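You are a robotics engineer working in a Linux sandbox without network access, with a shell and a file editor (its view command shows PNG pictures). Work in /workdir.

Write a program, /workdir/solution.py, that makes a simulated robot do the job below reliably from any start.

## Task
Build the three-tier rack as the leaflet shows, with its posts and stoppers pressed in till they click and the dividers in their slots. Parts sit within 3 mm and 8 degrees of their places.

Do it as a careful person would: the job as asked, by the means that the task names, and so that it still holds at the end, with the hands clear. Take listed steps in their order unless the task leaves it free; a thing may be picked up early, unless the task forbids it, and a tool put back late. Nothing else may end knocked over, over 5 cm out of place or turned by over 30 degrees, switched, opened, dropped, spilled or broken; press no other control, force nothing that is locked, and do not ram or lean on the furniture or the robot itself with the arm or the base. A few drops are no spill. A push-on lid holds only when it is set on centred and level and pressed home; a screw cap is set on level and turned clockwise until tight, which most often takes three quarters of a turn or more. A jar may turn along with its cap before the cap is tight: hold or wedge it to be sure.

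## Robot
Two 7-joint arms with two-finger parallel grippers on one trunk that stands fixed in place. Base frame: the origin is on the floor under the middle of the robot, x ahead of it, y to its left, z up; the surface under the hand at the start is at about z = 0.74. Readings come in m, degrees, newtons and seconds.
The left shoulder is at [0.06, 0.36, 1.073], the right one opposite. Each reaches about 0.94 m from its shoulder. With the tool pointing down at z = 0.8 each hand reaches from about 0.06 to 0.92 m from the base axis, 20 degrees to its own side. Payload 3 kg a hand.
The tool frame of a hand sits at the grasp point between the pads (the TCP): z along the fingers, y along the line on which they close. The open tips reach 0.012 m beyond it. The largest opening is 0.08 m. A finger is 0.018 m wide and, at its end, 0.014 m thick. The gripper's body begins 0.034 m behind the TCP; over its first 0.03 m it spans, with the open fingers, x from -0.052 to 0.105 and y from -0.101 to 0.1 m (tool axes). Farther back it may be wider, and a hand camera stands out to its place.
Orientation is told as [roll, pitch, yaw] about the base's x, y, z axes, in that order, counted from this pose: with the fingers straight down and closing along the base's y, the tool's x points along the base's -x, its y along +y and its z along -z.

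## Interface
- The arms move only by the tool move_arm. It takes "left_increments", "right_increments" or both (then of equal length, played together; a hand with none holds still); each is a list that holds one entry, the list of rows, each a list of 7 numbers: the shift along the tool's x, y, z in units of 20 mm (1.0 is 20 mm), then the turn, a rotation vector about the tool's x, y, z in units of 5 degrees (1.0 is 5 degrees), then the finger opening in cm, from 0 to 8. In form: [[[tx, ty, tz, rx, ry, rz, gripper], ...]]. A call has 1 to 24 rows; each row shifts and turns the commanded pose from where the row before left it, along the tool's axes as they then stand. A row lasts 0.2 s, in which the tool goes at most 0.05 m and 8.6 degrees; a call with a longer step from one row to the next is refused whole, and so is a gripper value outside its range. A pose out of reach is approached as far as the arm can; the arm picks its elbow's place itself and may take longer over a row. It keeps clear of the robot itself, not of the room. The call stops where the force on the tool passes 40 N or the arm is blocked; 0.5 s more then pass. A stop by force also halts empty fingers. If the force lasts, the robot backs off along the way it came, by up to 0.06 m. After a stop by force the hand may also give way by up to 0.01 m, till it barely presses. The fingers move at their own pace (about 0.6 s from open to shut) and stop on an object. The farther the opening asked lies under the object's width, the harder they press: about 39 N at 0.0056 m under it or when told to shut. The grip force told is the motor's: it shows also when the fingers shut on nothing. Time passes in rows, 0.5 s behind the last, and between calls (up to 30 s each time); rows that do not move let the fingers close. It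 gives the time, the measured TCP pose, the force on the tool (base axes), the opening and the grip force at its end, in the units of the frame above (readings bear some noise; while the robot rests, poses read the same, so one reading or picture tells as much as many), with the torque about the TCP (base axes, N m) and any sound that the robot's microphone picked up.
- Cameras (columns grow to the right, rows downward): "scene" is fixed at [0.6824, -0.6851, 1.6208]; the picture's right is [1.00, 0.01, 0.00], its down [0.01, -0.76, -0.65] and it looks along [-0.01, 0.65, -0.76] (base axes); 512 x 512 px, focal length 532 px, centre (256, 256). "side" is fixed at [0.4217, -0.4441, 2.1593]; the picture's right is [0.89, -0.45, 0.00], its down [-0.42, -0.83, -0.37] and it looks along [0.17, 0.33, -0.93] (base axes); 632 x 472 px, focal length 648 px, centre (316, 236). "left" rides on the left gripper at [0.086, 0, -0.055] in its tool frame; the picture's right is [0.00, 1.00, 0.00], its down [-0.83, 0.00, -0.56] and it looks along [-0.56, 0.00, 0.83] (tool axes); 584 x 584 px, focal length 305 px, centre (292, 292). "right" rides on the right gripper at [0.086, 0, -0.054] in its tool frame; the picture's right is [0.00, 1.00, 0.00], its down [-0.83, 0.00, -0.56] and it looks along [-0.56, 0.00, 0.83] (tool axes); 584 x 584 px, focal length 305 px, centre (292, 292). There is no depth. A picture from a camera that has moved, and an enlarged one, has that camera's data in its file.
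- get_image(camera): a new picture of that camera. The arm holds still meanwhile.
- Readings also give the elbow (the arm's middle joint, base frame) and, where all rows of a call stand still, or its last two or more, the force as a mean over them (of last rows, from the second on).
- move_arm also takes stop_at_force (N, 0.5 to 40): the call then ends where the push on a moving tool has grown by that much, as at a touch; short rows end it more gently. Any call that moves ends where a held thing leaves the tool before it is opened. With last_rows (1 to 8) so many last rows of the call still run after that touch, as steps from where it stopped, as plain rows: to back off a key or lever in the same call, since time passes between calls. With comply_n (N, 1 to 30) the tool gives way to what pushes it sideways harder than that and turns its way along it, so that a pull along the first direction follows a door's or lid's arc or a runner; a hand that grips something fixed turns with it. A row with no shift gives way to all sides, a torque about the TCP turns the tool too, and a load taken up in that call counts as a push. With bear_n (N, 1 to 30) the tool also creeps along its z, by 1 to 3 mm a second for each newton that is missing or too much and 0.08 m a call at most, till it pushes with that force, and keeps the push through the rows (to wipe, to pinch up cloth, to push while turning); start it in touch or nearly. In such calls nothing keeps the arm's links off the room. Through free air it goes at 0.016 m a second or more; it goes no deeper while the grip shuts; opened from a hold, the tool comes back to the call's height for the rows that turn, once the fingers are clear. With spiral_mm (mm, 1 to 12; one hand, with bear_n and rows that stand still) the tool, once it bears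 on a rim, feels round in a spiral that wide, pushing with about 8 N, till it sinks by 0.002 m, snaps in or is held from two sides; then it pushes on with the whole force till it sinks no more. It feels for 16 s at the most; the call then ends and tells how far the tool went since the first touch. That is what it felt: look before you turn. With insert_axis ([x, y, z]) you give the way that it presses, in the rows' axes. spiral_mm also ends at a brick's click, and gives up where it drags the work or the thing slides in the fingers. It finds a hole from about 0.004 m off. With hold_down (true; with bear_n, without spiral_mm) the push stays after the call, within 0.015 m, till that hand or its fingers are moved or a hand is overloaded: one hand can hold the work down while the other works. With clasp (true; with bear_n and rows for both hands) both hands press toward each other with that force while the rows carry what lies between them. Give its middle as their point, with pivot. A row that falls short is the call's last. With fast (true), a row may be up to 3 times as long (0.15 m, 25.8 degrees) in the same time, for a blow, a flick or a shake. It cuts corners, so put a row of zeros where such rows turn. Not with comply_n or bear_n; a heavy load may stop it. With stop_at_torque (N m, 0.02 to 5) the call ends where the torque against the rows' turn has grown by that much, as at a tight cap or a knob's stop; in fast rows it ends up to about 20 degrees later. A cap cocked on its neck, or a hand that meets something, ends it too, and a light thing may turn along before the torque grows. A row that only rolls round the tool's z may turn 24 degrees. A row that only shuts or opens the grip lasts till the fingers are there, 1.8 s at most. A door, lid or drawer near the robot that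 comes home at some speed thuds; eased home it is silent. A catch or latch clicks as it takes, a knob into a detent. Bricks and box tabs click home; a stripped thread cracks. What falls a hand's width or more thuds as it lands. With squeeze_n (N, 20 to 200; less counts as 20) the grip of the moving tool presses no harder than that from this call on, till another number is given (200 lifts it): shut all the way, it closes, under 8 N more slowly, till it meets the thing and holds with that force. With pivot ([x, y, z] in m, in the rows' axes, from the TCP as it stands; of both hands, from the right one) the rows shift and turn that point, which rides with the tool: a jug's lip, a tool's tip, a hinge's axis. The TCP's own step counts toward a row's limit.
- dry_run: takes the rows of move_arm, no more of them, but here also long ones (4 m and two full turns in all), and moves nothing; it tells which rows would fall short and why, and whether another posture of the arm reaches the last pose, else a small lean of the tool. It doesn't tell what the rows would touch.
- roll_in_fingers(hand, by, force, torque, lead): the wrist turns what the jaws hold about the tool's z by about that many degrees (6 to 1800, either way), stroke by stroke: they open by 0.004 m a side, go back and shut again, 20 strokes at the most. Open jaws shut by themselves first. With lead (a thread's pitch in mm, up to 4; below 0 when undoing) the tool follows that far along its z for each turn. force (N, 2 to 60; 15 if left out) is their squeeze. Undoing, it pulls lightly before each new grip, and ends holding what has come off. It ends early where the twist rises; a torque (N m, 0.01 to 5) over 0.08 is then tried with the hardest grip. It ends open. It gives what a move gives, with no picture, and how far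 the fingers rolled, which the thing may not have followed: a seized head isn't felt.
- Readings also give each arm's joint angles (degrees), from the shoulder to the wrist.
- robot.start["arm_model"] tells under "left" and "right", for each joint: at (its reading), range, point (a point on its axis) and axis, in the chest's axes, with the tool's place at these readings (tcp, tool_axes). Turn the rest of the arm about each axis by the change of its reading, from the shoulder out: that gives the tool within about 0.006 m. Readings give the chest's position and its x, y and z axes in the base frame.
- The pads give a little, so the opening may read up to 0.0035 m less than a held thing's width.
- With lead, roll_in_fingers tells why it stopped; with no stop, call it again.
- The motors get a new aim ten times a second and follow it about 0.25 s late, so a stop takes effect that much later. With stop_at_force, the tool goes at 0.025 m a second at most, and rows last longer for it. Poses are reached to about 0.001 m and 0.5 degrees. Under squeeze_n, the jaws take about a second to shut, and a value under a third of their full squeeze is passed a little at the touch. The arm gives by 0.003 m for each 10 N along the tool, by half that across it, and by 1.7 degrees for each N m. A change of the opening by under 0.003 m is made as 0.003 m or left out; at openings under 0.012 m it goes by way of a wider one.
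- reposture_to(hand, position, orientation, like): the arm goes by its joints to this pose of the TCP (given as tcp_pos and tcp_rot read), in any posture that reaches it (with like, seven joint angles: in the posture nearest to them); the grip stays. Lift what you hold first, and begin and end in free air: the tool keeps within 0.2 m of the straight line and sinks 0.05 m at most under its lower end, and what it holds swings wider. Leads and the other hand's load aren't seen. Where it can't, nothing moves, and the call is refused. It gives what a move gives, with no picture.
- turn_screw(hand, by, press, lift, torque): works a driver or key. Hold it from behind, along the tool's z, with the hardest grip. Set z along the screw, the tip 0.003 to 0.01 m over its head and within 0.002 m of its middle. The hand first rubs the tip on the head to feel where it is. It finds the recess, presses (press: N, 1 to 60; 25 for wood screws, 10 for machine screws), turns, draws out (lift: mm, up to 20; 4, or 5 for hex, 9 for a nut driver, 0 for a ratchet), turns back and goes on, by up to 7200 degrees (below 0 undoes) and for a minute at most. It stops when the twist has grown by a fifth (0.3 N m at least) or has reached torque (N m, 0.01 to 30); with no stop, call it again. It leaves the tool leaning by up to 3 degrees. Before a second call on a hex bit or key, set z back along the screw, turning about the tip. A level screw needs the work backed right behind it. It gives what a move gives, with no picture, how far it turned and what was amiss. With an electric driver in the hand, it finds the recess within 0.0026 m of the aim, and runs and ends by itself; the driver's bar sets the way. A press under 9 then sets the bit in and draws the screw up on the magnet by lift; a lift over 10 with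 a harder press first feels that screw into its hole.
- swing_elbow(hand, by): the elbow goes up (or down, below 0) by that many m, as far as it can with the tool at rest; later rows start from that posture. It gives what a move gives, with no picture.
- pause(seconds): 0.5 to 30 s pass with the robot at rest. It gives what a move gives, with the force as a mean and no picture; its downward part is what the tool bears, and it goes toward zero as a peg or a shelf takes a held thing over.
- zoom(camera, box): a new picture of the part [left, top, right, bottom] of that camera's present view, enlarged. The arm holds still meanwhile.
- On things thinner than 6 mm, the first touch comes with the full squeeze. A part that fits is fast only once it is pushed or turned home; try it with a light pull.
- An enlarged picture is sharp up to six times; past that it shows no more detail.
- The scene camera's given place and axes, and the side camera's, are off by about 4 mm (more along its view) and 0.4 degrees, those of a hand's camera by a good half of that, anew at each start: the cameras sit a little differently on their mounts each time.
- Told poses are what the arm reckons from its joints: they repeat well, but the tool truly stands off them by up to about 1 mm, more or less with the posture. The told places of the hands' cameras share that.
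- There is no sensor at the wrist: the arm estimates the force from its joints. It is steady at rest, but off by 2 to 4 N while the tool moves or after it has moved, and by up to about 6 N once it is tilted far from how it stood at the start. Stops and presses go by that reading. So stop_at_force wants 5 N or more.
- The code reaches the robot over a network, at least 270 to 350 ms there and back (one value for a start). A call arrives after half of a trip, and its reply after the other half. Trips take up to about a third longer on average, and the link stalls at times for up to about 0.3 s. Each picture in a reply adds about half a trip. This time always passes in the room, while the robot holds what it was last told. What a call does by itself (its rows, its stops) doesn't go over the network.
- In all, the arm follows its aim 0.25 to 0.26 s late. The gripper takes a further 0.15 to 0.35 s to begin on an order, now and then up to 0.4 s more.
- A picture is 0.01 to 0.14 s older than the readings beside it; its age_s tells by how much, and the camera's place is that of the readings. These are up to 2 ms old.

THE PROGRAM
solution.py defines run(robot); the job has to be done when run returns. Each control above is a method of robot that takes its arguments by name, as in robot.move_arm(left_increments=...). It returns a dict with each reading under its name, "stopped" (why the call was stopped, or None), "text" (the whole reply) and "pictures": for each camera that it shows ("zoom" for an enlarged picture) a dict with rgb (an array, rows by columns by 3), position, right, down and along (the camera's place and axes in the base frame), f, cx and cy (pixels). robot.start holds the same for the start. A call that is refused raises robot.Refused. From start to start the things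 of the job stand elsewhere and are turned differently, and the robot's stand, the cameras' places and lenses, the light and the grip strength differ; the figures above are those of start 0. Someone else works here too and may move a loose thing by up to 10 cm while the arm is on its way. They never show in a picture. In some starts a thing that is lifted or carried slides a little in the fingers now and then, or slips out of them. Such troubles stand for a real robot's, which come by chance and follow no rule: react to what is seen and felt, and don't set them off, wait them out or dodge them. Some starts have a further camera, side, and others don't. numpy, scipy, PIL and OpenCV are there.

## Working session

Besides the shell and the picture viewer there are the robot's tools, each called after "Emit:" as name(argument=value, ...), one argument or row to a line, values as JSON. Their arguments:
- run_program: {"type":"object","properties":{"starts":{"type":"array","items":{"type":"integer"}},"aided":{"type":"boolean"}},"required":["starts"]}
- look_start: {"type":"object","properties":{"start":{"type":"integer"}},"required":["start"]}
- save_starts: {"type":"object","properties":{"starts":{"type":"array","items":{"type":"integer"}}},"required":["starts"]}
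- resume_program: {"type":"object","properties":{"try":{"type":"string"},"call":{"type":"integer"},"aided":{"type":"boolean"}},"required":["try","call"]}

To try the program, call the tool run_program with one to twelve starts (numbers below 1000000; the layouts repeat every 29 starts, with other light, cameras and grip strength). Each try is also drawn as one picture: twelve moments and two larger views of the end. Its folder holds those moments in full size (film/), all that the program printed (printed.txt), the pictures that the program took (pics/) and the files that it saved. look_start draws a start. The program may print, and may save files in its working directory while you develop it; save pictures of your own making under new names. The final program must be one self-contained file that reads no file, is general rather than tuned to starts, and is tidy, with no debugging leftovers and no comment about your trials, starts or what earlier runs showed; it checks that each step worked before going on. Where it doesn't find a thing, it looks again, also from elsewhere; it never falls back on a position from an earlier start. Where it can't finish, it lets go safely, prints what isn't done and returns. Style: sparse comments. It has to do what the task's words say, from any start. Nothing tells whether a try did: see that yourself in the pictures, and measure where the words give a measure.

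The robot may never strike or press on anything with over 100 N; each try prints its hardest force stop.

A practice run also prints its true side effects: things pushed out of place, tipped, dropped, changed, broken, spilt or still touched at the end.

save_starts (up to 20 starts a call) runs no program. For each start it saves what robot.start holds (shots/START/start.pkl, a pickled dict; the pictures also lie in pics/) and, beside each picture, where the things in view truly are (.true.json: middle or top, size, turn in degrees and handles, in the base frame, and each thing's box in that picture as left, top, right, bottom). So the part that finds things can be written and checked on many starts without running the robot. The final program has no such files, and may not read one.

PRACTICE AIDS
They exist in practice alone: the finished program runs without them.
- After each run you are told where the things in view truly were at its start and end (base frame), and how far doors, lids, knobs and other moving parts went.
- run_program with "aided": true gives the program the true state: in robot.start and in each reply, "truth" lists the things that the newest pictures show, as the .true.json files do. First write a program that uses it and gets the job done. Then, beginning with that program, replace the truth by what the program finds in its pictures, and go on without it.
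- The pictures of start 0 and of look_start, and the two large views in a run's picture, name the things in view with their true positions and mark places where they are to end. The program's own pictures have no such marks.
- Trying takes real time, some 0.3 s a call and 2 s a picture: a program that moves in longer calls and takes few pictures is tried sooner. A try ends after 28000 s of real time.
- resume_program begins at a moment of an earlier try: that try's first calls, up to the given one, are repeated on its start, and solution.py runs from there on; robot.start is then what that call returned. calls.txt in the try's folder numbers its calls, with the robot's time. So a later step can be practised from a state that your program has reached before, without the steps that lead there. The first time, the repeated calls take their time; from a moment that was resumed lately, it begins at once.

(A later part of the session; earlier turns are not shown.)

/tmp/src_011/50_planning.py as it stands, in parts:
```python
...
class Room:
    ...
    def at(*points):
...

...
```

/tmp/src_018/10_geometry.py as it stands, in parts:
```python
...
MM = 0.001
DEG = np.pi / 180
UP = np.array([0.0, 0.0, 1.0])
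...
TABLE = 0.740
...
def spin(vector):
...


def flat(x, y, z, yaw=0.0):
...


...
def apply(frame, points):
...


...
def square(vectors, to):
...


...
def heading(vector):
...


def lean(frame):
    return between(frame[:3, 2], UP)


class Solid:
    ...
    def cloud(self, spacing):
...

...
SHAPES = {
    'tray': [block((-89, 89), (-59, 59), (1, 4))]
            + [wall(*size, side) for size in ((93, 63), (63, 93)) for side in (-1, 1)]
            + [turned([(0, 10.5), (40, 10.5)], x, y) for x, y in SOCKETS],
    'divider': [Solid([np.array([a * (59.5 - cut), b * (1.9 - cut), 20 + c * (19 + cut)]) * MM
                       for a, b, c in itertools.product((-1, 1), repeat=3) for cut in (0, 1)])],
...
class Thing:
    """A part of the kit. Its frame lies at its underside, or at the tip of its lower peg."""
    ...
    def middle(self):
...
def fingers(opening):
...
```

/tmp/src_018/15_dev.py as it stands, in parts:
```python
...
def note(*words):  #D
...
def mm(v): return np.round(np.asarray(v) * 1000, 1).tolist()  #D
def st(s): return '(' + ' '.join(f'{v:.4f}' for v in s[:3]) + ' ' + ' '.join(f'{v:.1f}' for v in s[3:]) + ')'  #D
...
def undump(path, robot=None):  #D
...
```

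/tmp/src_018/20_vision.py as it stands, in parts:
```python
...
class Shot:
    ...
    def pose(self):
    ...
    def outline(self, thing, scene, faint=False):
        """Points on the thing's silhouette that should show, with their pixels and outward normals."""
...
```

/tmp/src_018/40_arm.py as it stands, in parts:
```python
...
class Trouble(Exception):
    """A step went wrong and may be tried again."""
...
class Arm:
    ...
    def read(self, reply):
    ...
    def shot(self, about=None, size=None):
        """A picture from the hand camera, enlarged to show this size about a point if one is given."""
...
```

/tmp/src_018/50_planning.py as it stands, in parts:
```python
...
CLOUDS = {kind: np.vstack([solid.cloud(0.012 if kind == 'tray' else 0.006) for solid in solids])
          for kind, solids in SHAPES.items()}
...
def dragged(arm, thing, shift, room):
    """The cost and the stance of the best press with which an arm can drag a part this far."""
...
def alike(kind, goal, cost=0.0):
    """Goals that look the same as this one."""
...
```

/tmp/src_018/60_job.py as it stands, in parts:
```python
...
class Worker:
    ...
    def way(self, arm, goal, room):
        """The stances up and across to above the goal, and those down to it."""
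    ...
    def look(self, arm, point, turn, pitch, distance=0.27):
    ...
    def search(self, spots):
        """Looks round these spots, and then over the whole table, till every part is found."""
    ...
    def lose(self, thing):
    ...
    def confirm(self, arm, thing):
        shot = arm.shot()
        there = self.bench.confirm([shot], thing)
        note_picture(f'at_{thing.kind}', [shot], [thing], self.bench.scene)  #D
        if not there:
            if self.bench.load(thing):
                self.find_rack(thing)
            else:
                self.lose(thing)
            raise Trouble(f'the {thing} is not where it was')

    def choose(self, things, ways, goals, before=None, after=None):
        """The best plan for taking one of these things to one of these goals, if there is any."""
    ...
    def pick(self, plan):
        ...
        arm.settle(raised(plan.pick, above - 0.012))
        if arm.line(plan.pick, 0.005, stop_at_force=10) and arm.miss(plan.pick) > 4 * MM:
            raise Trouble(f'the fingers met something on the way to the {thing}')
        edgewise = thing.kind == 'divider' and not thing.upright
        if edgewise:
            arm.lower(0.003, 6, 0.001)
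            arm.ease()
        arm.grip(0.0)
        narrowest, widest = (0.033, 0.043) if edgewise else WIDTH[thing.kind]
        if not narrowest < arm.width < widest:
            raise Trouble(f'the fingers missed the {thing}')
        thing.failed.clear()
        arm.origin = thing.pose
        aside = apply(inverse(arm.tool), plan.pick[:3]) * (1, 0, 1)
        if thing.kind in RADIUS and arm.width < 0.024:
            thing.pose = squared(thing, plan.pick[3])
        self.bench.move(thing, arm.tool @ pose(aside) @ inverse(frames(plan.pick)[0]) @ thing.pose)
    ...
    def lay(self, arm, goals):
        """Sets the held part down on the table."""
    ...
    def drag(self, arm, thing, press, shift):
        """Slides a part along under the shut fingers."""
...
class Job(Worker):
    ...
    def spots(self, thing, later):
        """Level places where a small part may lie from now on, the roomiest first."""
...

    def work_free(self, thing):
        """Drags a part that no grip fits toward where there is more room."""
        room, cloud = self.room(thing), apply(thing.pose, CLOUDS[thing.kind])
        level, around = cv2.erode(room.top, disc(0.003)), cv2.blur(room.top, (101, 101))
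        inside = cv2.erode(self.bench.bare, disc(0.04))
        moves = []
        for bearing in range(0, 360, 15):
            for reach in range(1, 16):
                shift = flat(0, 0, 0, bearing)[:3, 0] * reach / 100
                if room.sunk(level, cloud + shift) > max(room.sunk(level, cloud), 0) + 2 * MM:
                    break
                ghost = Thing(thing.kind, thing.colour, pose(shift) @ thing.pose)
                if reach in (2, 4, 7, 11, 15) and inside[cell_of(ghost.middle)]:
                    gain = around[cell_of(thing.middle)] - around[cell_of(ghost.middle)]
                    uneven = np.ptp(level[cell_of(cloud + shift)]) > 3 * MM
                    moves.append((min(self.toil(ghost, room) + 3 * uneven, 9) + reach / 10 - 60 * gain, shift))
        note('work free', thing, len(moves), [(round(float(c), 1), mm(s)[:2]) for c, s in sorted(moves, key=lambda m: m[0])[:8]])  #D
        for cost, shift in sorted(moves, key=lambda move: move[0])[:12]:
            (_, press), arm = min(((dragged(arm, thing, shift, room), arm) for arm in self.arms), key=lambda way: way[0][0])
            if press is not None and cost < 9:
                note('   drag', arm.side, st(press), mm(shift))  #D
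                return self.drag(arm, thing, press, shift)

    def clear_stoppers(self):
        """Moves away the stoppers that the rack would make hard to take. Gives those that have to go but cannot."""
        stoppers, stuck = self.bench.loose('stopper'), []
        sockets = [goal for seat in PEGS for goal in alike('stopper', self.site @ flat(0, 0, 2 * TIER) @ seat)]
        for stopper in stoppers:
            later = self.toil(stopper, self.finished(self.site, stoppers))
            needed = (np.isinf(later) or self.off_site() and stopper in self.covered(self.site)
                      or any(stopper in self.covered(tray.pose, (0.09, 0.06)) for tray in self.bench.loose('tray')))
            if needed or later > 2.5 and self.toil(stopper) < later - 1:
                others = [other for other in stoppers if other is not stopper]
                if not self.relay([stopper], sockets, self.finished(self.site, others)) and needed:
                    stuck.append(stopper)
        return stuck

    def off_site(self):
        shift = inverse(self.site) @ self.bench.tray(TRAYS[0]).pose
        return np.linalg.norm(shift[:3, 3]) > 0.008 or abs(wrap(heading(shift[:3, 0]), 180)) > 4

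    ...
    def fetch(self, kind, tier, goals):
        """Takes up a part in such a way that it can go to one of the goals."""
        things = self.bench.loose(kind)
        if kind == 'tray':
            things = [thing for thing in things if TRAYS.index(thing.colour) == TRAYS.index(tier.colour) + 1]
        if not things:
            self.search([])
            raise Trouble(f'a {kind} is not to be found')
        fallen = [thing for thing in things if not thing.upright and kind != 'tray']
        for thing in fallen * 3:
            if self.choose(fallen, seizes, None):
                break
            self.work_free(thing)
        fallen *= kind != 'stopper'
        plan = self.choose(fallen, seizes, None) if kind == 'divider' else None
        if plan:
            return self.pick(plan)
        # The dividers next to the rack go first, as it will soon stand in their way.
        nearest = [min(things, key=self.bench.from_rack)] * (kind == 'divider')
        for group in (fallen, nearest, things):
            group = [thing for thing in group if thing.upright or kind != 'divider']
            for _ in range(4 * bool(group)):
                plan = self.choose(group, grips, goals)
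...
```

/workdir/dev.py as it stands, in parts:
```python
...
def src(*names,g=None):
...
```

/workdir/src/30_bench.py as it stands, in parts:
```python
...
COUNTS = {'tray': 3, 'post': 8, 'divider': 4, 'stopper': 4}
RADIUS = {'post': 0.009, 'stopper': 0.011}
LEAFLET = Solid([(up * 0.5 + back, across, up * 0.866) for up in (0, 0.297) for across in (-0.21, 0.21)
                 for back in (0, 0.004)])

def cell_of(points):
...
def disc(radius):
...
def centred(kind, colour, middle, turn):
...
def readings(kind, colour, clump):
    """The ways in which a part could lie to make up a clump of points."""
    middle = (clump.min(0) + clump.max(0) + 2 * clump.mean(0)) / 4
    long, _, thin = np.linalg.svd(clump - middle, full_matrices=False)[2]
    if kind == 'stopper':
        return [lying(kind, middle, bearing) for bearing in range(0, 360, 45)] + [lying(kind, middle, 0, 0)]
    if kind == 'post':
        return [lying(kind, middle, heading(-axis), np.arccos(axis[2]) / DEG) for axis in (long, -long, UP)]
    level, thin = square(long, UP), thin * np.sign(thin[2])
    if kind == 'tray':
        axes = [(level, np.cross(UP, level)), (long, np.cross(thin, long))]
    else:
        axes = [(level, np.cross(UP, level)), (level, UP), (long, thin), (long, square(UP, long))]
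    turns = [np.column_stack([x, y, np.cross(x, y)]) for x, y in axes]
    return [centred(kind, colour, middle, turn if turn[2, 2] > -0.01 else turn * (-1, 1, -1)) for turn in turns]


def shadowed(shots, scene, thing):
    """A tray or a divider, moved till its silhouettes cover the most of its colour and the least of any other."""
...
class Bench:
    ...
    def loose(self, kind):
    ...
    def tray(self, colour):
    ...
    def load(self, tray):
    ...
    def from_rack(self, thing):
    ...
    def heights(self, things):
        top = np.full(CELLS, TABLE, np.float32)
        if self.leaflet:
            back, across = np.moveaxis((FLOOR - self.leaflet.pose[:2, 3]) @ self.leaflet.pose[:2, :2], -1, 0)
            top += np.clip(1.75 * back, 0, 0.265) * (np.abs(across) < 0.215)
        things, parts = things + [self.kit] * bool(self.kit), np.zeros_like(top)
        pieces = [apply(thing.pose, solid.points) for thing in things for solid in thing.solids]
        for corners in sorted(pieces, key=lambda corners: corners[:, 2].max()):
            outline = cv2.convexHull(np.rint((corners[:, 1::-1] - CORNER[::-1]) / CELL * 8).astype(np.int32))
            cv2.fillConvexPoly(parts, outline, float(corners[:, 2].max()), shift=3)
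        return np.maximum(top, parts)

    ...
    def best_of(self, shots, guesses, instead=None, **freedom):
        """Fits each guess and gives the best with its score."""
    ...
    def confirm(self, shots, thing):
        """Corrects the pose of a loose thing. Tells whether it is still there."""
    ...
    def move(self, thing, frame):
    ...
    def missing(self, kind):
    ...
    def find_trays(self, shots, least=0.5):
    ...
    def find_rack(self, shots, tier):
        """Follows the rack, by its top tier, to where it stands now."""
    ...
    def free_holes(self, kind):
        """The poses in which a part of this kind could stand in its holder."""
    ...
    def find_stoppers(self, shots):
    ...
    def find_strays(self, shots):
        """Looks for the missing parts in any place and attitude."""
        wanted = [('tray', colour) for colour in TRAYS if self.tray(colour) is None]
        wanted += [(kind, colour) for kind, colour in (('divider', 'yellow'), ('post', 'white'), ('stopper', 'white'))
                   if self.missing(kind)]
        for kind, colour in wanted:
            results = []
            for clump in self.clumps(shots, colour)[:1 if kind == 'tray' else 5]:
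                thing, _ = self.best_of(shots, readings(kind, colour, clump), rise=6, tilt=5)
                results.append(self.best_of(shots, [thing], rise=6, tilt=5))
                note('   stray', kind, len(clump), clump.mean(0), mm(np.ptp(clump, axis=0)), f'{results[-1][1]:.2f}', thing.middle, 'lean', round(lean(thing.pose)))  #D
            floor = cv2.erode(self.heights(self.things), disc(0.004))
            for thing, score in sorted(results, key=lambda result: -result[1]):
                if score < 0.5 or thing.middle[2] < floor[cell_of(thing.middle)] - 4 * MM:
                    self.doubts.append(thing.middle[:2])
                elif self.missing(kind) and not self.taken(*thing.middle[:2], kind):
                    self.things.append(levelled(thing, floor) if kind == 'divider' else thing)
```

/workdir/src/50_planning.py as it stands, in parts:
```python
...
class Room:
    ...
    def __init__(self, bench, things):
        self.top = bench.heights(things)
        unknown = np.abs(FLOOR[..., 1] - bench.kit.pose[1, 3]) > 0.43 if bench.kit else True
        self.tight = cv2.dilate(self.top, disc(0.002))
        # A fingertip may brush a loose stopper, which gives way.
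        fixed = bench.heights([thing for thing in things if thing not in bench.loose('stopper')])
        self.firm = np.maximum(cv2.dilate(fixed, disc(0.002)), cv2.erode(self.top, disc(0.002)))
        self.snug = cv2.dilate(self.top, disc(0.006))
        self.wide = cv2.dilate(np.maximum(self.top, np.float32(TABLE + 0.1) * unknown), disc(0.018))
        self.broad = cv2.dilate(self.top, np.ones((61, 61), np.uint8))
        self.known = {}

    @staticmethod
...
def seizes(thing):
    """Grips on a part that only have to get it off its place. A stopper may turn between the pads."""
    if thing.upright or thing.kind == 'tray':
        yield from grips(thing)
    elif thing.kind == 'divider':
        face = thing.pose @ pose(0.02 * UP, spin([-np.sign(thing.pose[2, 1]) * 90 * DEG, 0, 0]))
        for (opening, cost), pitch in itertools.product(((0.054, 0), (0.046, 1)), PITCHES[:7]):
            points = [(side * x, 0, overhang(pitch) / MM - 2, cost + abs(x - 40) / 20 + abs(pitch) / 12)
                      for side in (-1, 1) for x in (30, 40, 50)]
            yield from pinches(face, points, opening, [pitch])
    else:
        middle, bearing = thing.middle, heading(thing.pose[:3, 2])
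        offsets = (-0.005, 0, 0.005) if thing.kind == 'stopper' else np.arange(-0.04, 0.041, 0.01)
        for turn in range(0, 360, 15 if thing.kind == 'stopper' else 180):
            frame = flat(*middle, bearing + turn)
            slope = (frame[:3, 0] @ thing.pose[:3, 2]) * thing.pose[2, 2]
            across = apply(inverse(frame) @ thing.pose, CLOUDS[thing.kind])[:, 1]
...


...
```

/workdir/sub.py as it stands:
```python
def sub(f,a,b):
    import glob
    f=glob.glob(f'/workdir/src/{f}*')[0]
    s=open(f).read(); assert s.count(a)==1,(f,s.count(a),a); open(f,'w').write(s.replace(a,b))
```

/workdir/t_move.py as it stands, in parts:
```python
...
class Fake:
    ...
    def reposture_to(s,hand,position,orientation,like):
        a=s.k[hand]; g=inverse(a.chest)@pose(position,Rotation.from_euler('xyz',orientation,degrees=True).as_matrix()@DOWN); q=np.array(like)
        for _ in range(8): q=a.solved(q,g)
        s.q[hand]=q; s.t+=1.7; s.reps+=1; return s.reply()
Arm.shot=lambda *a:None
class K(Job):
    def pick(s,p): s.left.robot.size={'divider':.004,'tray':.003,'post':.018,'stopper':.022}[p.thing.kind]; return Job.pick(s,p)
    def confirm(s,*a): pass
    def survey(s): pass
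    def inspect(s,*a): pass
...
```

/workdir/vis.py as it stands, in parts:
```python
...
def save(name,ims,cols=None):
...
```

```bash
cd /workdir && grep -v '^      t' runs/018_start96/log.txt | cut -c1-190 | sed -n '/SPOIL/,$p' | head -90
```

```text
SPOIL yellow divider
TROUBLE the yellow divider slipped out 
search [ 0.6816 -0.1096] {'tray': 0, 'post': 0, 'divider': 1, 'stopper': 0}
   stray divider 2450 [ 0.6461 -0.1307  0.7716] [120.0, 52.0, 76.0] 0.84 [ 0.6521 -0.129   0.7494] lean 85
   stray divider 35 [ 0.6323 -0.2745  0.7681] [108.0, 8.0, 12.0] 0.56 [ 0.6339 -0.2827  0.7617] lean 2
   stray divider 18 [ 0.6644 -0.3229  0.7711] [40.0, 12.0, 12.0] 0.00 [ 0.6642 -0.3224  0.7716] lean 0
   picture v002_search
   found yellow divider [ 0.6521 -0.129   0.7494] lean 85
site 1.88 [] 1.91 [0.7461 0.0014]
STEP divider lavender [0.777  0.0036 0.7528]
work free yellow divider 38 [(3.8, [-70.0, 0.0]), (3.9, [-67.6, 18.1]), (5.2, [-75.0, -129.9]), (9.1, [-19.3, 5.2]), (9.1, [-17.3, 10.0]), (9.1, [-20.0, 0.0]), (9.1, [-14.1, 14.1]), (9.1, [-
work free yellow divider 38 [(3.8, [-70.0, 0.0]), (3.9, [-67.6, 18.1]), (5.2, [-75.0, -129.9]), (9.1, [-19.3, 5.2]), (9.1, [-17.3, 10.0]), (9.1, [-20.0, 0.0]), (9.1, [-14.1, 14.1]), (9.1, [-
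work free yellow divider 38 [(3.8, [-70.0, 0.0]), (3.9, [-67.6, 18.1]), (5.2, [-75.0, -129.9]), (9.1, [-19.3, 5.2]), (9.1, [-17.3, 10.0]), (9.1, [-20.0, 0.0]), (9.1, [-14.1, 14.1]), (9.1, [-
pick yellow divider at [ 0.6329 -0.2828  0.7687] right cost 1.78 (0.6329 -0.2828 0.7807 0.7 -0.0 22.0)
   confirm yellow divider 0.93 moved [-0.7, -0.2, -0.1] lean 0 turn 0.0
   picture v003_at_divider
   grip (0.6322 -0.2830 0.7806 0.7 -0.0 22.0) 0.020 cost 2.20
   aim (0.7770 0.0037 0.7844 -86.0 0.1 22.0) 1.6
SPOIL yellow divider
TROUBLE the yellow divider slipped out 
search [ 0.6563 -0.239 ] {'tray': 0, 'post': 0, 'divider': 1, 'stopper': 0}
   stray divider 2270 [ 0.6302 -0.3011  0.7845] [120.0, 40.0, 72.0] 0.88 [ 0.6349 -0.301   0.7651] lean 89
   stray divider 67 [ 0.6582 -0.1475  0.7767] [16.0, 20.0, 28.0] 0.31 [ 0.66   -0.1336  0.7711] lean 100
   picture v004_search
   found yellow divider [ 0.6349 -0.301   0.7664] lean 90
site 1.88 [] 1.91 [0.7461 0.0014]
STEP divider lavender [0.777  0.0036 0.7528]
work free yellow divider 38 [(3.8, [-70.0, 0.0]), (3.9, [-67.6, 18.1]), (5.2, [-75.0, -129.9]), (9.1, [-19.3, 5.2]), (9.1, [-17.3, 10.0]), (9.1, [-20.0, 0.0]), (9.1, [-14.1, 14.1]), (9.1, [-
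work free yellow divider 96 [(1.1, [0.0, 70.0]), (1.2, [-5.2, -19.3]), (1.2, [-0.0, -20.0]), (1.2, [-28.5, -106.3]), (1.2, [-55.0, -95.3]), (1.3, [-0.0, -110.0]), (1.3, [28.5, -106.3]), (1.4
   drag right (0.6349 -0.2947 0.7819 -90.0 0.0 12.0) [-5.2, -19.3, 0.0]
   confirm yellow divider 0.82 moved [2.1, 3.5, -2.0] lean 90 turn 115.2
pick yellow divider at [ 0.6328 -0.3141  0.7644] right cost 2.09 (0.6728 -0.3136 0.7773 0.6 -0.0 0.0)
   confirm yellow divider 0.88 moved [-0.1, 0.1, -1.8] lean 90 turn -18.8
   picture v005_at_divider
   grip (0.6727 -0.3135 0.7773 0.6 -0.0 0.1) 0.054 cost 2.75
   handover 78 4.07 ('(0.5800 0.0000 1.0000 180.0 -45.0 0.0)', '(0.6197 0.0175 0.9995 0.0 -45.0 30.0)', [-16.0, 0.0, 27.7, 173.9, 0.0, 46.6])
TROUBLE the yellow divider slipped out 
search [ 0.6363 -0.0949] {'tray': 0, 'post': 0, 'divider': 1, 'stopper': 0}
   stray divider 2204 [ 0.6917 -0.0348  0.7793] [72.0, 116.0, 72.0] 0.94 [ 0.6932 -0.0284  0.7774] lean 81
   stray divider 1316 [ 0.622  -0.0637  0.7676] [52.0, 92.0, 52.0] 0.86 [ 0.6219 -0.0748  0.7634] lean 112
   stray divider 121 [ 0.6299 -0.0725  0.827 ] [20.0, 28.0, 28.0] 0.12 [ 0.6311 -0.0726  0.8242] lean 88
   stray divider 105 [ 0.661  -0.1405  0.7775] [28.0, 20.0, 44.0] 0.60 [ 0.6678 -0.1473  0.7581] lean 90
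   stray divider 56 [ 0.6146 -0.1252  0.8201] [28.0, 12.0, 28.0] 0.26 [ 0.6234 -0.1308  0.8238] lean 19
   picture v006_search
   found yellow divider [ 0.6932 -0.0284  0.7774] lean 81
   picture v007_review
   confirm lavender tray 0.92 moved [-0.2, 0.2, 0.3] lean 0 turn -0.1
   confirm pink tray 0.83 moved [-0.0, 0.0, 0.2] lean 0 turn -0.0
   confirm teal tray 0.84 moved [-0.2, 0.3, -0.6] lean 0 turn -0.0
   confirm white post 0.83 moved [0.1, -0.0, 0.0] lean 0 turn -0.0
   confirm white post 0.88 moved [0.1, -0.1, -0.0] lean 0 turn -0.0
   confirm white post 0.87 moved [0.1, -0.0, 0.0] lean 0 turn -0.0
   confirm white post 0.90 moved [-0.0, -0.2, 0.1] lean 0 turn -0.0
   confirm white post 0.90 moved [-0.2, -0.2, 0.0] lean 0 turn -0.0
   confirm white post 0.92 moved [-0.2, 0.0, 0.3] lean 0 turn 0.0
   confirm white post 0.86 moved [0.2, 0.0, -0.0] lean 0 turn 0.0
   confirm white post 0.93 moved [0.1, -0.0, 0.2] lean 0 turn 0.0
   confirm yellow divider 0.00 moved [0.0, 0.0, 0.0] lean 0 turn 0.0
   confirm yellow divider 0.83 moved [0.4, 0.0, -0.6] lean 0 turn -0.1
   confirm yellow divider 0.63 moved [0.1, 0.5, 0.4] lean 85 turn 0.0
   confirm yellow divider 0.83 moved [0.3, -0.3, 0.2] lean 81 turn -0.4
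   confirm white stopper 0.83 moved [0.0, -0.1, 0.1] lean 90 turn -0.1
   confirm white stopper 0.00 moved [0.0, 0.0, 0.0] lean 90 turn 0.0
   confirm white stopper 0.70 moved [0.3, 8.7, 0.4] lean 78 turn 32.1
   confirm white stopper 0.82 moved [0.0, -0.1, 0.3] lean 74 turn 4.8
search [ 0.6333 -0.3347] {'tray': 0, 'post': 0, 'divider': 1, 'stopper': 1}
   stray divider 392 [ 0.6182 -0.1225  0.7761] [52.0, 92.0, 68.0] 0.41 [ 0.6193 -0.1141  0.783 ] lean 86
   stray divider 19 [ 0.6221 -0.2371  0.7683] [104.0, 4.0, 12.0] 0.85 [ 0.6321 -0.231   0.7687] lean 0
   stray stopper 411 [ 0.6681 -0.1057  0.7659] [36.0, 56.0, 48.0] 0.76 [ 0.6742 -0.1011  0.7595] lean 91
   stray stopper 230 [ 0.838  -0.3063  0.8005] [64.0, 80.0, 72.0] 0.20 [ 0.8258 -0.3129  0.7971] lean 84
   stray stopper 184 [ 0.7435 -0.5068  0.7585] [84.0, 88.0, 48.0] 0.15 [ 0.7506 -0.5208  0.7638] lean 57
   stray stopper 132 [ 0.6306 -0.505   0.7589] [28.0, 88.0, 44.0] 0.24 [ 0.6299 -0.5216  0.7458] lean 112
   stray stopper 123 [ 0.7488 -0.0687  0.8328] [76.0, 88.0, 36.0] 0.21 [ 0.7532 -0.0619  0.8336] lean 83
   picture v008_search
   found white stopper [ 0.6742 -0.1011  0.7595] lean 91
search [ 0.6193 -0.1141] {'tray': 0, 'post': 0, 'divider': 1, 'stopper': 0}
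   stray divider 2199 [ 0.6204 -0.083   0.7743] [56.0, 136.0, 80.0] 0.85 [ 0.6219 -0.0752  0.7634] lean 68
   picture v009_search
   found yellow divider [ 0.6219 -0.0752  0.7634] lean 68
site 1.87 [8] 9.9 [0.7459 0.0016]
STEP divider lavender [0.7768 0.0037 0.7531]
pick yellow divider at [ 0.6935 -0.0287  0.7776] right cost 2.35 (0.6772 -0.0692 0.8083 73.4 -8.7 20.0)
   confirm yellow divider 0.93 moved [-0.7, -0.5, -0.2] lean 81 turn 0.4
   picture v010_at_divider
   grip (0.6768 -0.0699 0.8083 73.8 -8.7 20.0) 0.054 cost 2.54
   handover 100 3.37 ('(0.5800 0.0000 1.0000 90.0 -45.0 0.0)', '(0.5964 0.0505 0.9995 -90.0 -45.0 -22.0)', [12.0, 0.0, 29.7, -176.7, -0.0, 34.3])
   pass 0.97 [2.1, 2.6, 1.6, 6.3, -1.6, -1.6]
   picture v011_pass
   aim (0.7766 0.0032 0.7845 -86.4 -0.0 -22.0) 0.8
SPOIL yellow divider
```

```bash
cd /workdir && python3 t_tilt.py divider yellow runs/018_start96/search003_1.pkl runs/018_start96/search005_1.pkl runs/018_start96/search007_1.pkl  runs/018_start96/search011_1.pkl runs/016_start75/search048_1.pkl
```

```text
runs/018_start96/search003_1.pkl 2274 [ 0.6303 -0.3011  0.7845]
    [ 0.6357 -0.3012  0.7636] 85 -> [ 0.635  -0.3017  0.763 ] 89 0 0.9 0.2
    [ 0.6358 -0.3013  0.7633] 85 -> [ 0.6352 -0.3016  0.7633] 90 -1 0.73 0.2
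    [ 0.6358 -0.3012  0.7634] 85 -> [ 0.6353 -0.3015  0.7633] 89 179 0.82 0.2
    [ 0.6357 -0.3013  0.7633] 85 -> [ 0.6352 -0.3016  0.7632] 89 -1 0.75 0.3
runs/018_start96/search003_1.pkl 67 [ 0.6582 -0.1475  0.7767]
    [ 0.6563 -0.1172  0.7291] 68 -> [ 0.6563 -0.1172  0.7291] 68 36 0.0 0.3
    [ 0.6533 -0.1161  0.7276] 71 -> [ 0.6533 -0.1161  0.7276] 71 45 0.0 0.3
    [ 0.6596 -0.1114  0.717 ] 66 -> [ 0.6596 -0.1114  0.717 ] 66 41 0.0 0.3
    [ 0.6599 -0.1113  0.7218] 64 -> [ 0.6599 -0.1113  0.7218] 64 31 0.0 0.3
runs/018_start96/search005_1.pkl 2201 [ 0.6917 -0.0348  0.7792]
    [ 0.6937 -0.0287  0.7769] 88 -> [ 0.6932 -0.0284  0.7774] 81 71 0.95 0.2
    [ 0.6937 -0.0287  0.7769] 88 -> [ 0.6932 -0.0284  0.7774] 81 71 0.95 0.3
    [ 0.6937 -0.0287  0.7769] 88 -> [ 0.6932 -0.0284  0.7774] 81 71 0.95 0.3
    [ 0.6937 -0.0287  0.7769] 88 -> [ 0.6932 -0.0284  0.7774] 81 71 0.95 0.3
runs/018_start96/search005_1.pkl 1320 [ 0.6221 -0.0637  0.7676]
    [ 0.6214 -0.0741  0.7622] 66 -> [ 0.6219 -0.0748  0.7634] 68 78 0.85 0.3
    [ 0.6214 -0.0741  0.7622] 65 -> [ 0.6219 -0.0748  0.7634] 68 -102 0.86 0.3
    [ 0.6214 -0.0741  0.7622] 65 -> [ 0.6219 -0.0748  0.7634] 68 -102 0.86 0.2
    [ 0.6214 -0.0742  0.7623] 65 -> [ 0.6219 -0.0748  0.7634] 68 -102 0.86 0.3
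runs/018_start96/search005_1.pkl 121 [ 0.6299 -0.0725  0.827 ]
    [ 0.6541 -0.06    0.7785] 68 -> [ 0.6547 -0.0591  0.7798] 75 28 0.09 0.2
    [ 0.6543 -0.0599  0.7787] 68 -> [ 0.6544 -0.0605  0.779 ] 78 -157 0.08 0.3
    [ 0.6612 -0.0616  0.8019] 57 -> [ 0.659  -0.0651  0.8037] 48 -155 0.11 0.3
    [ 0.6542 -0.06    0.7788] 68 -> [ 0.654  -0.0619  0.78  ] 75 -153 0.08 0.3
runs/018_start96/search007_1.pkl 390 [ 0.6181 -0.1224  0.776 ]
    [ 0.6197 -0.0764  0.762 ] 69 -> [ 0.6217 -0.0758  0.7633] 69 78 0.83 0.3
    [ 0.6197 -0.0762  0.7618] 69 -> [ 0.6217 -0.0758  0.7633] 69 -102 0.83 0.2
    [ 0.6197 -0.0762  0.7618] 69 -> [ 0.6217 -0.0758  0.7633] 69 -102 0.83 0.2
    [ 0.6197 -0.0764  0.762 ] 69 -> [ 0.6217 -0.0758  0.7633] 69 -102 0.83 0.3
runs/018_start96/search007_1.pkl 19 [ 0.6221 -0.2371  0.7683]
    [ 0.6404 -0.219   0.7499] 66 -> [ 0.6331 -0.2218  0.7487] 63 32 0.4 0.3
    [ 0.6357 -0.2209  0.7543] 58 -> [ 0.6357 -0.2209  0.7543] 58 32 0.0 0.2
    [ 0.6375 -0.2216  0.7543] 57 -> [ 0.6375 -0.2216  0.7543] 57 30 0.0 0.2
    [ 0.6388 -0.2187  0.7493] 58 -> [ 0.6388 -0.2187  0.7493] 58 30 0.0 0.2
runs/018_start96/search011_1.pkl 1983 [0.5909 0.0429 0.7796]
    [0.5905 0.0422 0.7671] 89 -> [0.5903 0.0421 0.7672] 92 92 0.92 0.2
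    [0.5905 0.0422 0.7671] 89 -> [0.5903 0.0421 0.7672] 92 -88 0.92 0.2
    [0.5905 0.0421 0.7671] 89 -> [0.5903 0.0421 0.7673] 92 92 0.93 0.2
    [0.5905 0.0421 0.7672] 89 -> [0.5903 0.0421 0.7673] 92 -88 0.93 0.2
runs/016_start75/search048_1.pkl 2957 [ 0.6443 -0.1795  0.7716]
    [ 0.6481 -0.1763  0.7517] 89 -> [ 0.6479 -0.1757  0.7503] 95 7 0.91 0.2
    [ 0.6482 -0.1763  0.7514] 89 -> [ 0.6479 -0.1757  0.7503] 95 -173 0.91 0.2
    [ 0.6481 -0.1763  0.7515] 89 -> [ 0.6479 -0.1757  0.7503] 95 7 0.91 0.2
    [ 0.648  -0.1762  0.7508] 86 -> [ 0.6478 -0.1758  0.75  ] 93 -173 0.92 0.2
```

```bash
cd /workdir && python3 - <<'E'
from sub import sub
sub('30', '''    level, thin = square(long, UP), thin * np.sign(thin[2])
    if kind == 'tray':
        axes = [(level, np.cross(UP, level)), (long, np.cross(thin, long))]
    else:
        axes = [(level, np.cross(UP, level)), (level, UP), (long, thin), (long, square(UP, long))]
    turns = [np.column_stack([x, y, np.cross(x, y)]) for x, y in axes]
    return [centred(kind, colour, middle, turn if turn[2, 2] > -0.01 else turn * (-1, 1, -1)) for turn in turns]
''', '''    upright = flat(0, 0, 0, heading(long))[:3, :3]
    return [centred(kind, colour, middle, upright @ spin([tipped * DEG, 0, 0]))
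            for tipped in ((0,) if kind == 'tray' else (0, 90))]
''')
sub('30', '''    long, _, thin = np.linalg.svd(clump - middle, full_matrices=False)[2]
''', '''    long = np.linalg.svd(clump - middle, full_matrices=False)[2][0]
''')
sub('30', '''                thing, _ = self.best_of(shots, readings(kind, colour, clump), rise=6, tilt=5)
''', '''                guesses = readings(kind, colour, clump)
                guesses += [shadowed(shots, self.scene, guess) for guess in guesses if kind not in RADIUS]
                thing, _ = self.best_of(shots, guesses, rise=6, tilt=5)
''')
sub('30', '''        pieces = [apply(thing.pose, solid.points) for thing in things for solid in thing.solids]
''', '''        tilted = [thing for thing in things if thing.kind != 'stopper' and np.abs(thing.pose[2, :3]).max() < 0.995]
        for thing in tilted:
            skin = apply(thing.pose, SKINS[thing.kind])
            np.maximum.at(top, cell_of(skin), skin[:, 2])
        pieces = [apply(thing.pose, solid.points) for thing in things if thing not in tilted for solid in thing.solids]
''')
sub('30', '''RADIUS = {'post': 0.009, 'stopper': 0.011}
''', '''RADIUS = {'post': 0.009, 'stopper': 0.011}
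SKINS = {kind: np.vstack([solid.cloud(0.0013) for solid in solids]) for kind, solids in SHAPES.items()}
''')
sub('50', '''        self.wide = cv2.dilate(np.maximum(self.top, np.float32(TABLE + 0.1) * unknown), disc(0.018))
''', '''        self.wide = cv2.dilate(np.maximum(self.top, np.float32(TABLE + 0.1) * unknown), disc(0.018))
        # A lost tray may lie on top of anything.
        self.wide += 0.08 * bool(bench.kit and bench.missing('tray'))
''')
sub('50', '((0.054, 0), (0.046, 1))', '((0.05, 0), (0.046, 1))')
sub('60', '(0.033, 0.043) if edgewise', '(0.033, 0.0415) if edgewise')
sub('60', '''            self.lose(thing)
            raise Trouble(f'the {thing} did not follow the fingers')
''', '''            self.lose(thing)
''')
s=open('src/60_job.py').read()
a=s.index('    def work_free('); b=s.index('    def clear_stoppers(')
s=s[:a]+'''    def work_free(self, thing):
        """Drags a part that no grip fits one stroke toward where there is more room, if that can be done."""
        room, shell = self.room(thing), CLOUDS[thing.kind]
        core = apply(thing.pose, shell - np.clip(shell - shell.mean(0), -0.003, 0.003))
        around, inside = cv2.blur(room.top, (101, 101)), cv2.erode(self.bench.bare, disc(0.04))
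        moves = []
        for bearing in range(0, 360, 15):
            shifts = np.arange(31)[:, None] * 0.005 * flat(0, 0, 0, bearing)[:3, 0]
            under = room.top[cell_of(core + shifts[:, None])]
            caught = (under > core[:, 2] + 2 * MM).sum(1)
            for k in (2, 4, 6, 9, 14, 22, 30):
                ghost = Thing(thing.kind, thing.colour, pose(shifts[k]) @ thing.pose)
                if caught[:k + 1].max() == caught[0] and inside[cell_of(ghost.middle)]:
                    gain = around[cell_of(thing.middle)] - around[cell_of(ghost.middle)]
                    toil = self.toil(ghost, room) + 3 * (np.ptp(under[k]) > 3 * MM)
                    moves.append((min(toil, 9) + k / 20 - 60 * gain, shifts[k]))
        note('work free', thing, len(moves), [(round(float(c), 1), mm(s)[:2]) for c, s in sorted(moves, key=lambda m: m[0])[:8]])  #D
        for cost, shift in sorted(moves, key=lambda move: move[0])[:30]:
            if thing.kind in RADIUS:
                # A round part soon rolls out from under the fingers.
                shift = shift * 0.024 / max(np.linalg.norm(np.cross(shift, thing.pose[:3, 2])), 0.024)
            (_, press), arm = min(((dragged(arm, thing, shift, room), arm) for arm in self.arms), key=lambda way: way[0][0])
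            if press is not None and cost < 9:
                note('   drag', arm.side, st(press), mm(shift))  #D
                self.drag(arm, thing, press, shift)
                return True
        return False

    def unslot(self, thing):
        """Takes out a divider if it is what keeps the fingers from a part that fell into its tray."""
        bench = self.bench
        holes = [goal for hole in bench.free_holes('divider') for goal in alike('divider', hole)]
        for divider in [part for part in bench.things if part.kind == 'divider' and part.tray and holes]:
            plan = np.isfinite(self.toil(thing, self.room(divider))) and self.choose([divider], grips, holes)
            if plan:
                divider.tray = None
                self.lay(self.pick(plan), holes)
                return True
        return False

    def fallen(self, kind):
        """The parts of a kind that lie on their side, or only those that lie in the rack if there are any."""
        things = [thing for thing in self.bench.loose(kind) if not thing.upright and kind != 'tray']
        return [thing for thing in things if not self.bench.from_rack(thing)] or things

'''+s[b:]
open('src/60_job.py','w').write(s)
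sub('60', '''        things = self.bench.loose(kind)
        if kind == 'tray':
''', '''        for _ in range(8):
            fallen = self.fallen(kind)
            if self.choose(fallen, seizes, None) or not any(map(self.work_free, fallen)) and not any(map(self.unslot, fallen)):
                break
        things = self.bench.loose(kind)
        if kind == 'tray':
''')
sub('60', '''        fallen = [thing for thing in things if not thing.upright and kind != 'tray']
        for thing in fallen * 3:
            if self.choose(fallen, seizes, None):
                break
            self.work_free(thing)
        fallen *= kind != 'stopper'
''', '''        fallen = [thing for thing in self.fallen(kind) if kind != 'stopper' or not self.bench.from_rack(thing)]
''')
E
cat > t_free.py <<'E'
from dev import *
import time,sys,os
G=src(); globals().update(G)
job,shots=undump('/workdir/'+sys.argv[1]); kind=sys.argv[2]
os.chdir('/tmp')
if shots: job.bench.find_trays(shots); job.bench.find_strays(shots); job.bench.find_stoppers(shots)
G['Worker'].drag=lambda self,arm,thing,press,shift: self.bench.move(thing,pose(shift*(0.55 if thing.kind in RADIUS else 1))@thing.pose)
for _ in range(8):
    f=job.fallen(kind); t0=time.time()
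    print([(t.middle,round(lean(t.pose)),round(heading(t.pose[:3,2]))) for t in f],[job.toil(t) for t in f])
    if job.choose(f,seizes,None) or not any(map(job.work_free,f)): break
    print(round(time.time()-t0,1))
print(open('log.txt').read()[-1800:])
E
python3 t_free.py runs/018_start96/search001_1.pkl divider; ls runs/018_start95/trouble*
```

```text
[(array([ 0.6521, -0.129 ,  0.7494]), 85, -95)] [inf]
   stray divider 2455 [ 0.6461 -0.1307  0.7716] [120.0, 52.0, 76.0] 0.83 [ 0.6521 -0.129   0.7494] lean 85
   stray divider 35 [ 0.6323 -0.2745  0.7681] [108.0, 8.0, 12.0] 0.58 [ 0.6339 -0.2824  0.7619] lean 2
   stray divider 18 [ 0.6644 -0.3229  0.7711] [40.0, 12.0, 12.0] 0.00 [ 0.6642 -0.3224  0.7716] lean 0
work free yellow divider 36 [(9.1, [-7.1, 7.1]), (9.1, [-5.0, 8.7]), (9.1, [-2.6, 9.7]), (9.1, [0.0, 10.0]), (9.1, [2.6, 9.7]), (9.1, [5.0, 8.7]), (9.1, [7.1, 7.1]), (9.1, [-14.1, 14.1])]

runs/018_start95/trouble0364.pkl
runs/018_start95/trouble0450.pkl
runs/018_start95/trouble0508.pkl
runs/018_start95/trouble0606.pkl
runs/018_start95/trouble0694.pkl
runs/018_start95/trouble1397.pkl
runs/018_start95/trouble1413.pkl
runs/018_start95/trouble1478.pkl
runs/018_start95/trouble1539.pkl
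```

```bash
cd /workdir && cat > t_map.py <<'E'
from dev import *
import time,sys,os
G=src(); globals().update(G)
job,shots=undump('/workdir/'+sys.argv[1])
os.chdir('/tmp')
if shots: job.bench.find_trays(shots); job.bench.find_strays(shots); job.bench.find_stoppers(shots)
top=job.room().top
im=cv2.applyColorMap(np.clip(np.sqrt(np.maximum(top-0.74,0)/0.28)*255,0,255).astype(np.uint8),cv2.COLORMAP_TURBO)[...,::-1].copy()
im[cv2.erode(job.bench.bare, disc(0.04))==0]//=2
im=cv2.resize(im[80:340,130:610][::-1,::-1],None,fx=2,fy=2,interpolation=cv2.INTER_NEAREST)
ims=[im]+[cv2.resize(np.clip(s.rgb,0,255).astype(np.uint8),(520,520)) for s in shots[:1]]
Image.fromarray(np.hstack(ims)).save('/tmp/a.png')
E
python3 t_map.py runs/018_start96/search001_1.pkl
```

```text
(no output)
```

View /tmp/a.png

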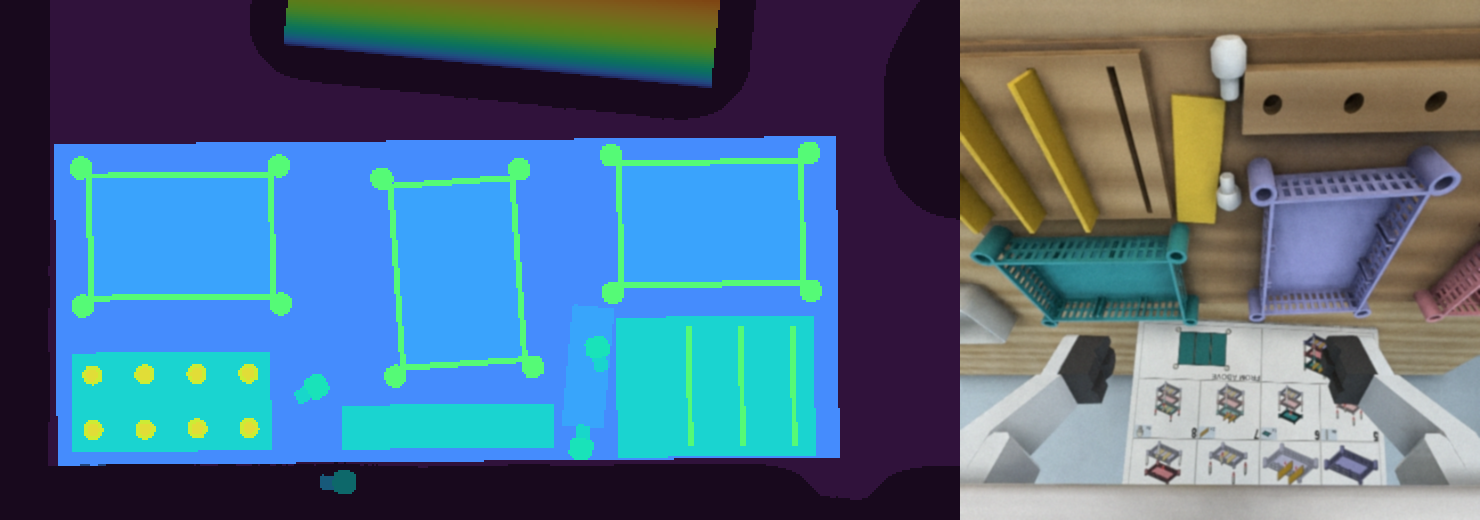

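```bash
cd /workdir && python3 - <<'E'
from sub import sub
sub('30', '''    def stack(self, thing):''', '''    def gone(self, shots, things):
        """Those of these loose things that the pictures should show and do not."""
        return [thing for thing in things
                if sum(len(shot.outline(thing, self.scene)[0]) for shot in shots) > 30 and not self.confirm(shots, thing)]

    def stack(self, thing):''')
sub('30', '''    def loose(self, kind):
        return [thing for thing in self.things if thing.kind == kind and thing.tray is None]
''', '''    def loose(self, *kinds):
        return [thing for thing in self.things if thing.kind in kinds and thing.tray is None]
''')
sub('60', '''        for thing in [thing for kind in COUNTS for thing in bench.loose(kind)]:
            shown = sum(len(shot.outline(thing, bench.scene)[0]) for shot in shots)
            if shown > 30 and not bench.confirm(shots, thing):
                spots.append(thing.middle[:2])
                if bench.load(thing):
                    self.find_rack(thing)
                else:
                    bench.things.remove(thing)
        self.search(spots)
''', '''        gone = bench.gone(shots, bench.loose(*COUNTS))
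        for thing in gone:
            if bench.load(thing):
                self.find_rack(thing)
            else:
                bench.things.remove(thing)
        self.search([thing.middle[:2] for thing in gone])
''')
sub('60', '''        bench, spots = self.bench, []
        shots = [self.look(self.left if''', '''        bench = self.bench
        shots = [self.look(self.left if''')
sub('60', '''                bench.doubts = []
                known = list(bench.things)  #D
                bench.find_trays(shots)
                bench.find_strays(shots)
                bench.find_stoppers(shots)
''', '''                known = list(bench.things)  #D
                bench.find_missing(shots, spot)
''')
sub('30', '''    def find_strays(self, shots):''', '''    def find_missing(self, shots, spot):
        """Takes in new pictures of a spot, round which the small parts may have been knocked about."""
        near = [thing for thing in self.loose('post', 'divider', 'stopper')
                if np.linalg.norm(thing.middle[:2] - spot) < 0.15]
        for thing in self.gone(shots[-3:], near):
            self.things.remove(thing)
        self.doubts = []
        self.find_trays(shots)
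        self.find_strays(shots)
        self.find_stoppers(shots)

    def find_strays(self, shots):''')
E
sed -i 's/^if shots: .*/if shots: job.bench.find_missing(shots,(lambda s:(s.pose[:3,3]+0.27*s.pose[:3,2])[:2])(shots[0]))/' t_free.py t_map.py
python3 t_free.py runs/018_start96/search001_1.pkl divider; for t in 0694 1397; do python3 t_free.py runs/018_start95/trouble$t.pkl stopper; done
```

```text
[(array([ 0.6521, -0.129 ,  0.7509]), 90, 85)] [inf]
   confirm white stopper 0.00 moved [0.0, 0.0, 0.0] lean 90 turn 0.0
   stray divider 2703 [ 0.6482 -0.1315  0.7704] [120.0, 52.0, 76.0] 0.84 [ 0.6521 -0.129   0.7494] lean 95
   stray divider 35 [ 0.6323 -0.2745  0.7681] [108.0, 8.0, 12.0] 0.58 [ 0.6339 -0.2824  0.7619] lean 2
   stray divider 18 [ 0.6644 -0.3229  0.7711] [40.0, 12.0, 12.0] 0.00 [ 0.6642 -0.3224  0.7716] lean 0
   stray stopper 341 [ 0.6682 -0.1017  0.7661] [32.0, 24.0, 52.0] 0.90 [ 0.6743 -0.1009  0.7595] lean 88
   stray stopper 255 [ 0.5735 -0.1025  0.7643] [36.0, 20.0, 44.0] 0.87 [ 0.5682 -0.1029  0.7591] lean 90
   stray stopper 131 [0.7193 0.0636 0.7895] [184.0, 36.0, 32.0] 0.22 [0.7199 0.0543 0.7809] lean 103
   stray stopper 67 [ 0.8408 -0.0149  0.7911] [48.0, 116.0, 28.0] 0.14 [ 0.8277 -0.0143  0.7881] lean 84
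   stray stopper 48 [ 0.7521 -0.3019  0.8109] [48.0, 28.0, 24.0] 0.16 [ 0.7584 -0.3095  0.8087] lean 83
work free yellow divider 6 [(9.1, [8.7, 5.0]), (9.1, [9.7, 2.6]), (9.1, [-0.0, -10.0]), (9.1, [2.6, -9.7]), (9.2, [5.0, -8.7]), (9.2, [7.1, -7.1])]

[(array([ 0.5796, -0.2002,  0.7605]), 89, -94), (array([ 0.5864, -0.0035,  0.7764]), 90, 160), (array([ 0.5894, -0.1026,  0.7763]), 90, 160), (array([0.7484, 0.1698, 0.7603]), 91, 37)] [np.float64(0.4423479656426357), np.float64(0.43841358496475613), np.float64(0.4506586585711749), np.float64(0.6424006867009406)]
   confirm white stopper 0.00 moved [0.0, 0.0, 0.0] lean 90 turn 0.0
   stray divider 2703 [ 0.6482 -0.1315  0.7704] [120.0, 52.0, 76.0] 0.84 [ 0.6521 -0.129   0.7494] lean 95
   stray divider 35 [ 0.6323 -0.2745  0.7681] [108.0, 8.0, 12.0] 0.58 [ 0.6339 -0.2824  0.7619] lean 2
   stray divider 18 [ 0.6644 -0.3229  0.7711] [40.0, 12.0, 12.0] 0.00 [ 0.6642 -0.3224  0.7716] lean 0
   stray stopper 341 [ 0.6682 -0.1017  0.7661] [32.0, 24.0, 52.0] 0.90 [ 0.6743 -0.1009  0.7595] lean 88
   stray stopper 255 [ 0.5735 -0.1025  0.7643] [36.0, 20.0, 44.0] 0.87 [ 0.5682 -0.1029  0.7591] lean 90
   stray stopper 131 [0.7193 0.0636 0.7895] [184.0, 36.0, 32.0] 0.22 [0.7199 0.0543 0.7809] lean 103
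   stray stopper 67 [ 0.8408 -0.0149  0.7911] [48.0, 116.0, 28.0] 0.14 [ 0.8277 -0.0143  0.7881] lean 84
   stray stopper 48 [ 0.7521 -0.3019  0.8109] [48.0, 28.0, 24.0] 0.16 [ 0.7584 -0.3095  0.8087] lean 83
work free yellow divider 6 [(9.1, [8.7, 5.0]), (9.1, [9.7, 2.6]), (9.1, [-0.0, -10.0]), (9.1, [2.6, -9.7]), (9.2, [5.0, -8.7]), (9.2, [7.1, -7.1])]

[(array([0.6936, 0.0021, 1.0384]), 64, -137)] [np.float64(0.43949240162547415)]
   confirm white stopper 0.00 moved [0.0, 0.0, 0.0] lean 90 turn 0.0
   stray divider 2703 [ 0.6482 -0.1315  0.7704] [120.0, 52.0, 76.0] 0.84 [ 0.6521 -0.129   0.7494] lean 95
   stray divider 35 [ 0.6323 -0.2745  0.7681] [108.0, 8.0, 12.0] 0.58 [ 0.6339 -0.2824  0.7619] lean 2
   stray divider 18 [ 0.6644 -0.3229  0.7711] [40.0, 12.0, 12.0] 0.00 [ 0.6642 -0.3224  0.7716] lean 0
   stray stopper 341 [ 0.6682 -0.1017  0.7661] [32.0, 24.0, 52.0] 0.90 [ 0.6743 -0.1009  0.7595] lean 88
   stray stopper 255 [ 0.5735 -0.1025  0.7643] [36.0, 20.0, 44.0] 0.87 [ 0.5682 -0.1029  0.7591] lean 90
   stray stopper 131 [0.7193 0.0636 0.7895] [184.0, 36.0, 32.0] 0.22 [0.7199 0.0543 0.7809] lean 103
   stray stopper 67 [ 0.8408 -0.0149  0.7911] [48.0, 116.0, 28.0] 0.14 [ 0.8277 -0.0143  0.7881] lean 84
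   stray stopper 48 [ 0.7521 -0.3019  0.8109] [48.0, 28.0, 24.0] 0.16 [ 0.7584 -0.3095  0.8087] lean 83
work free yellow divider 6 [(9.1, [8.7, 5.0]), (9.1, [9.7, 2.6]), (9.1, [-0.0, -10.0]), (9.1, [2.6, -9.7]), (9.2, [5.0, -8.7]), (9.2, [7.1, -7.1])]
```

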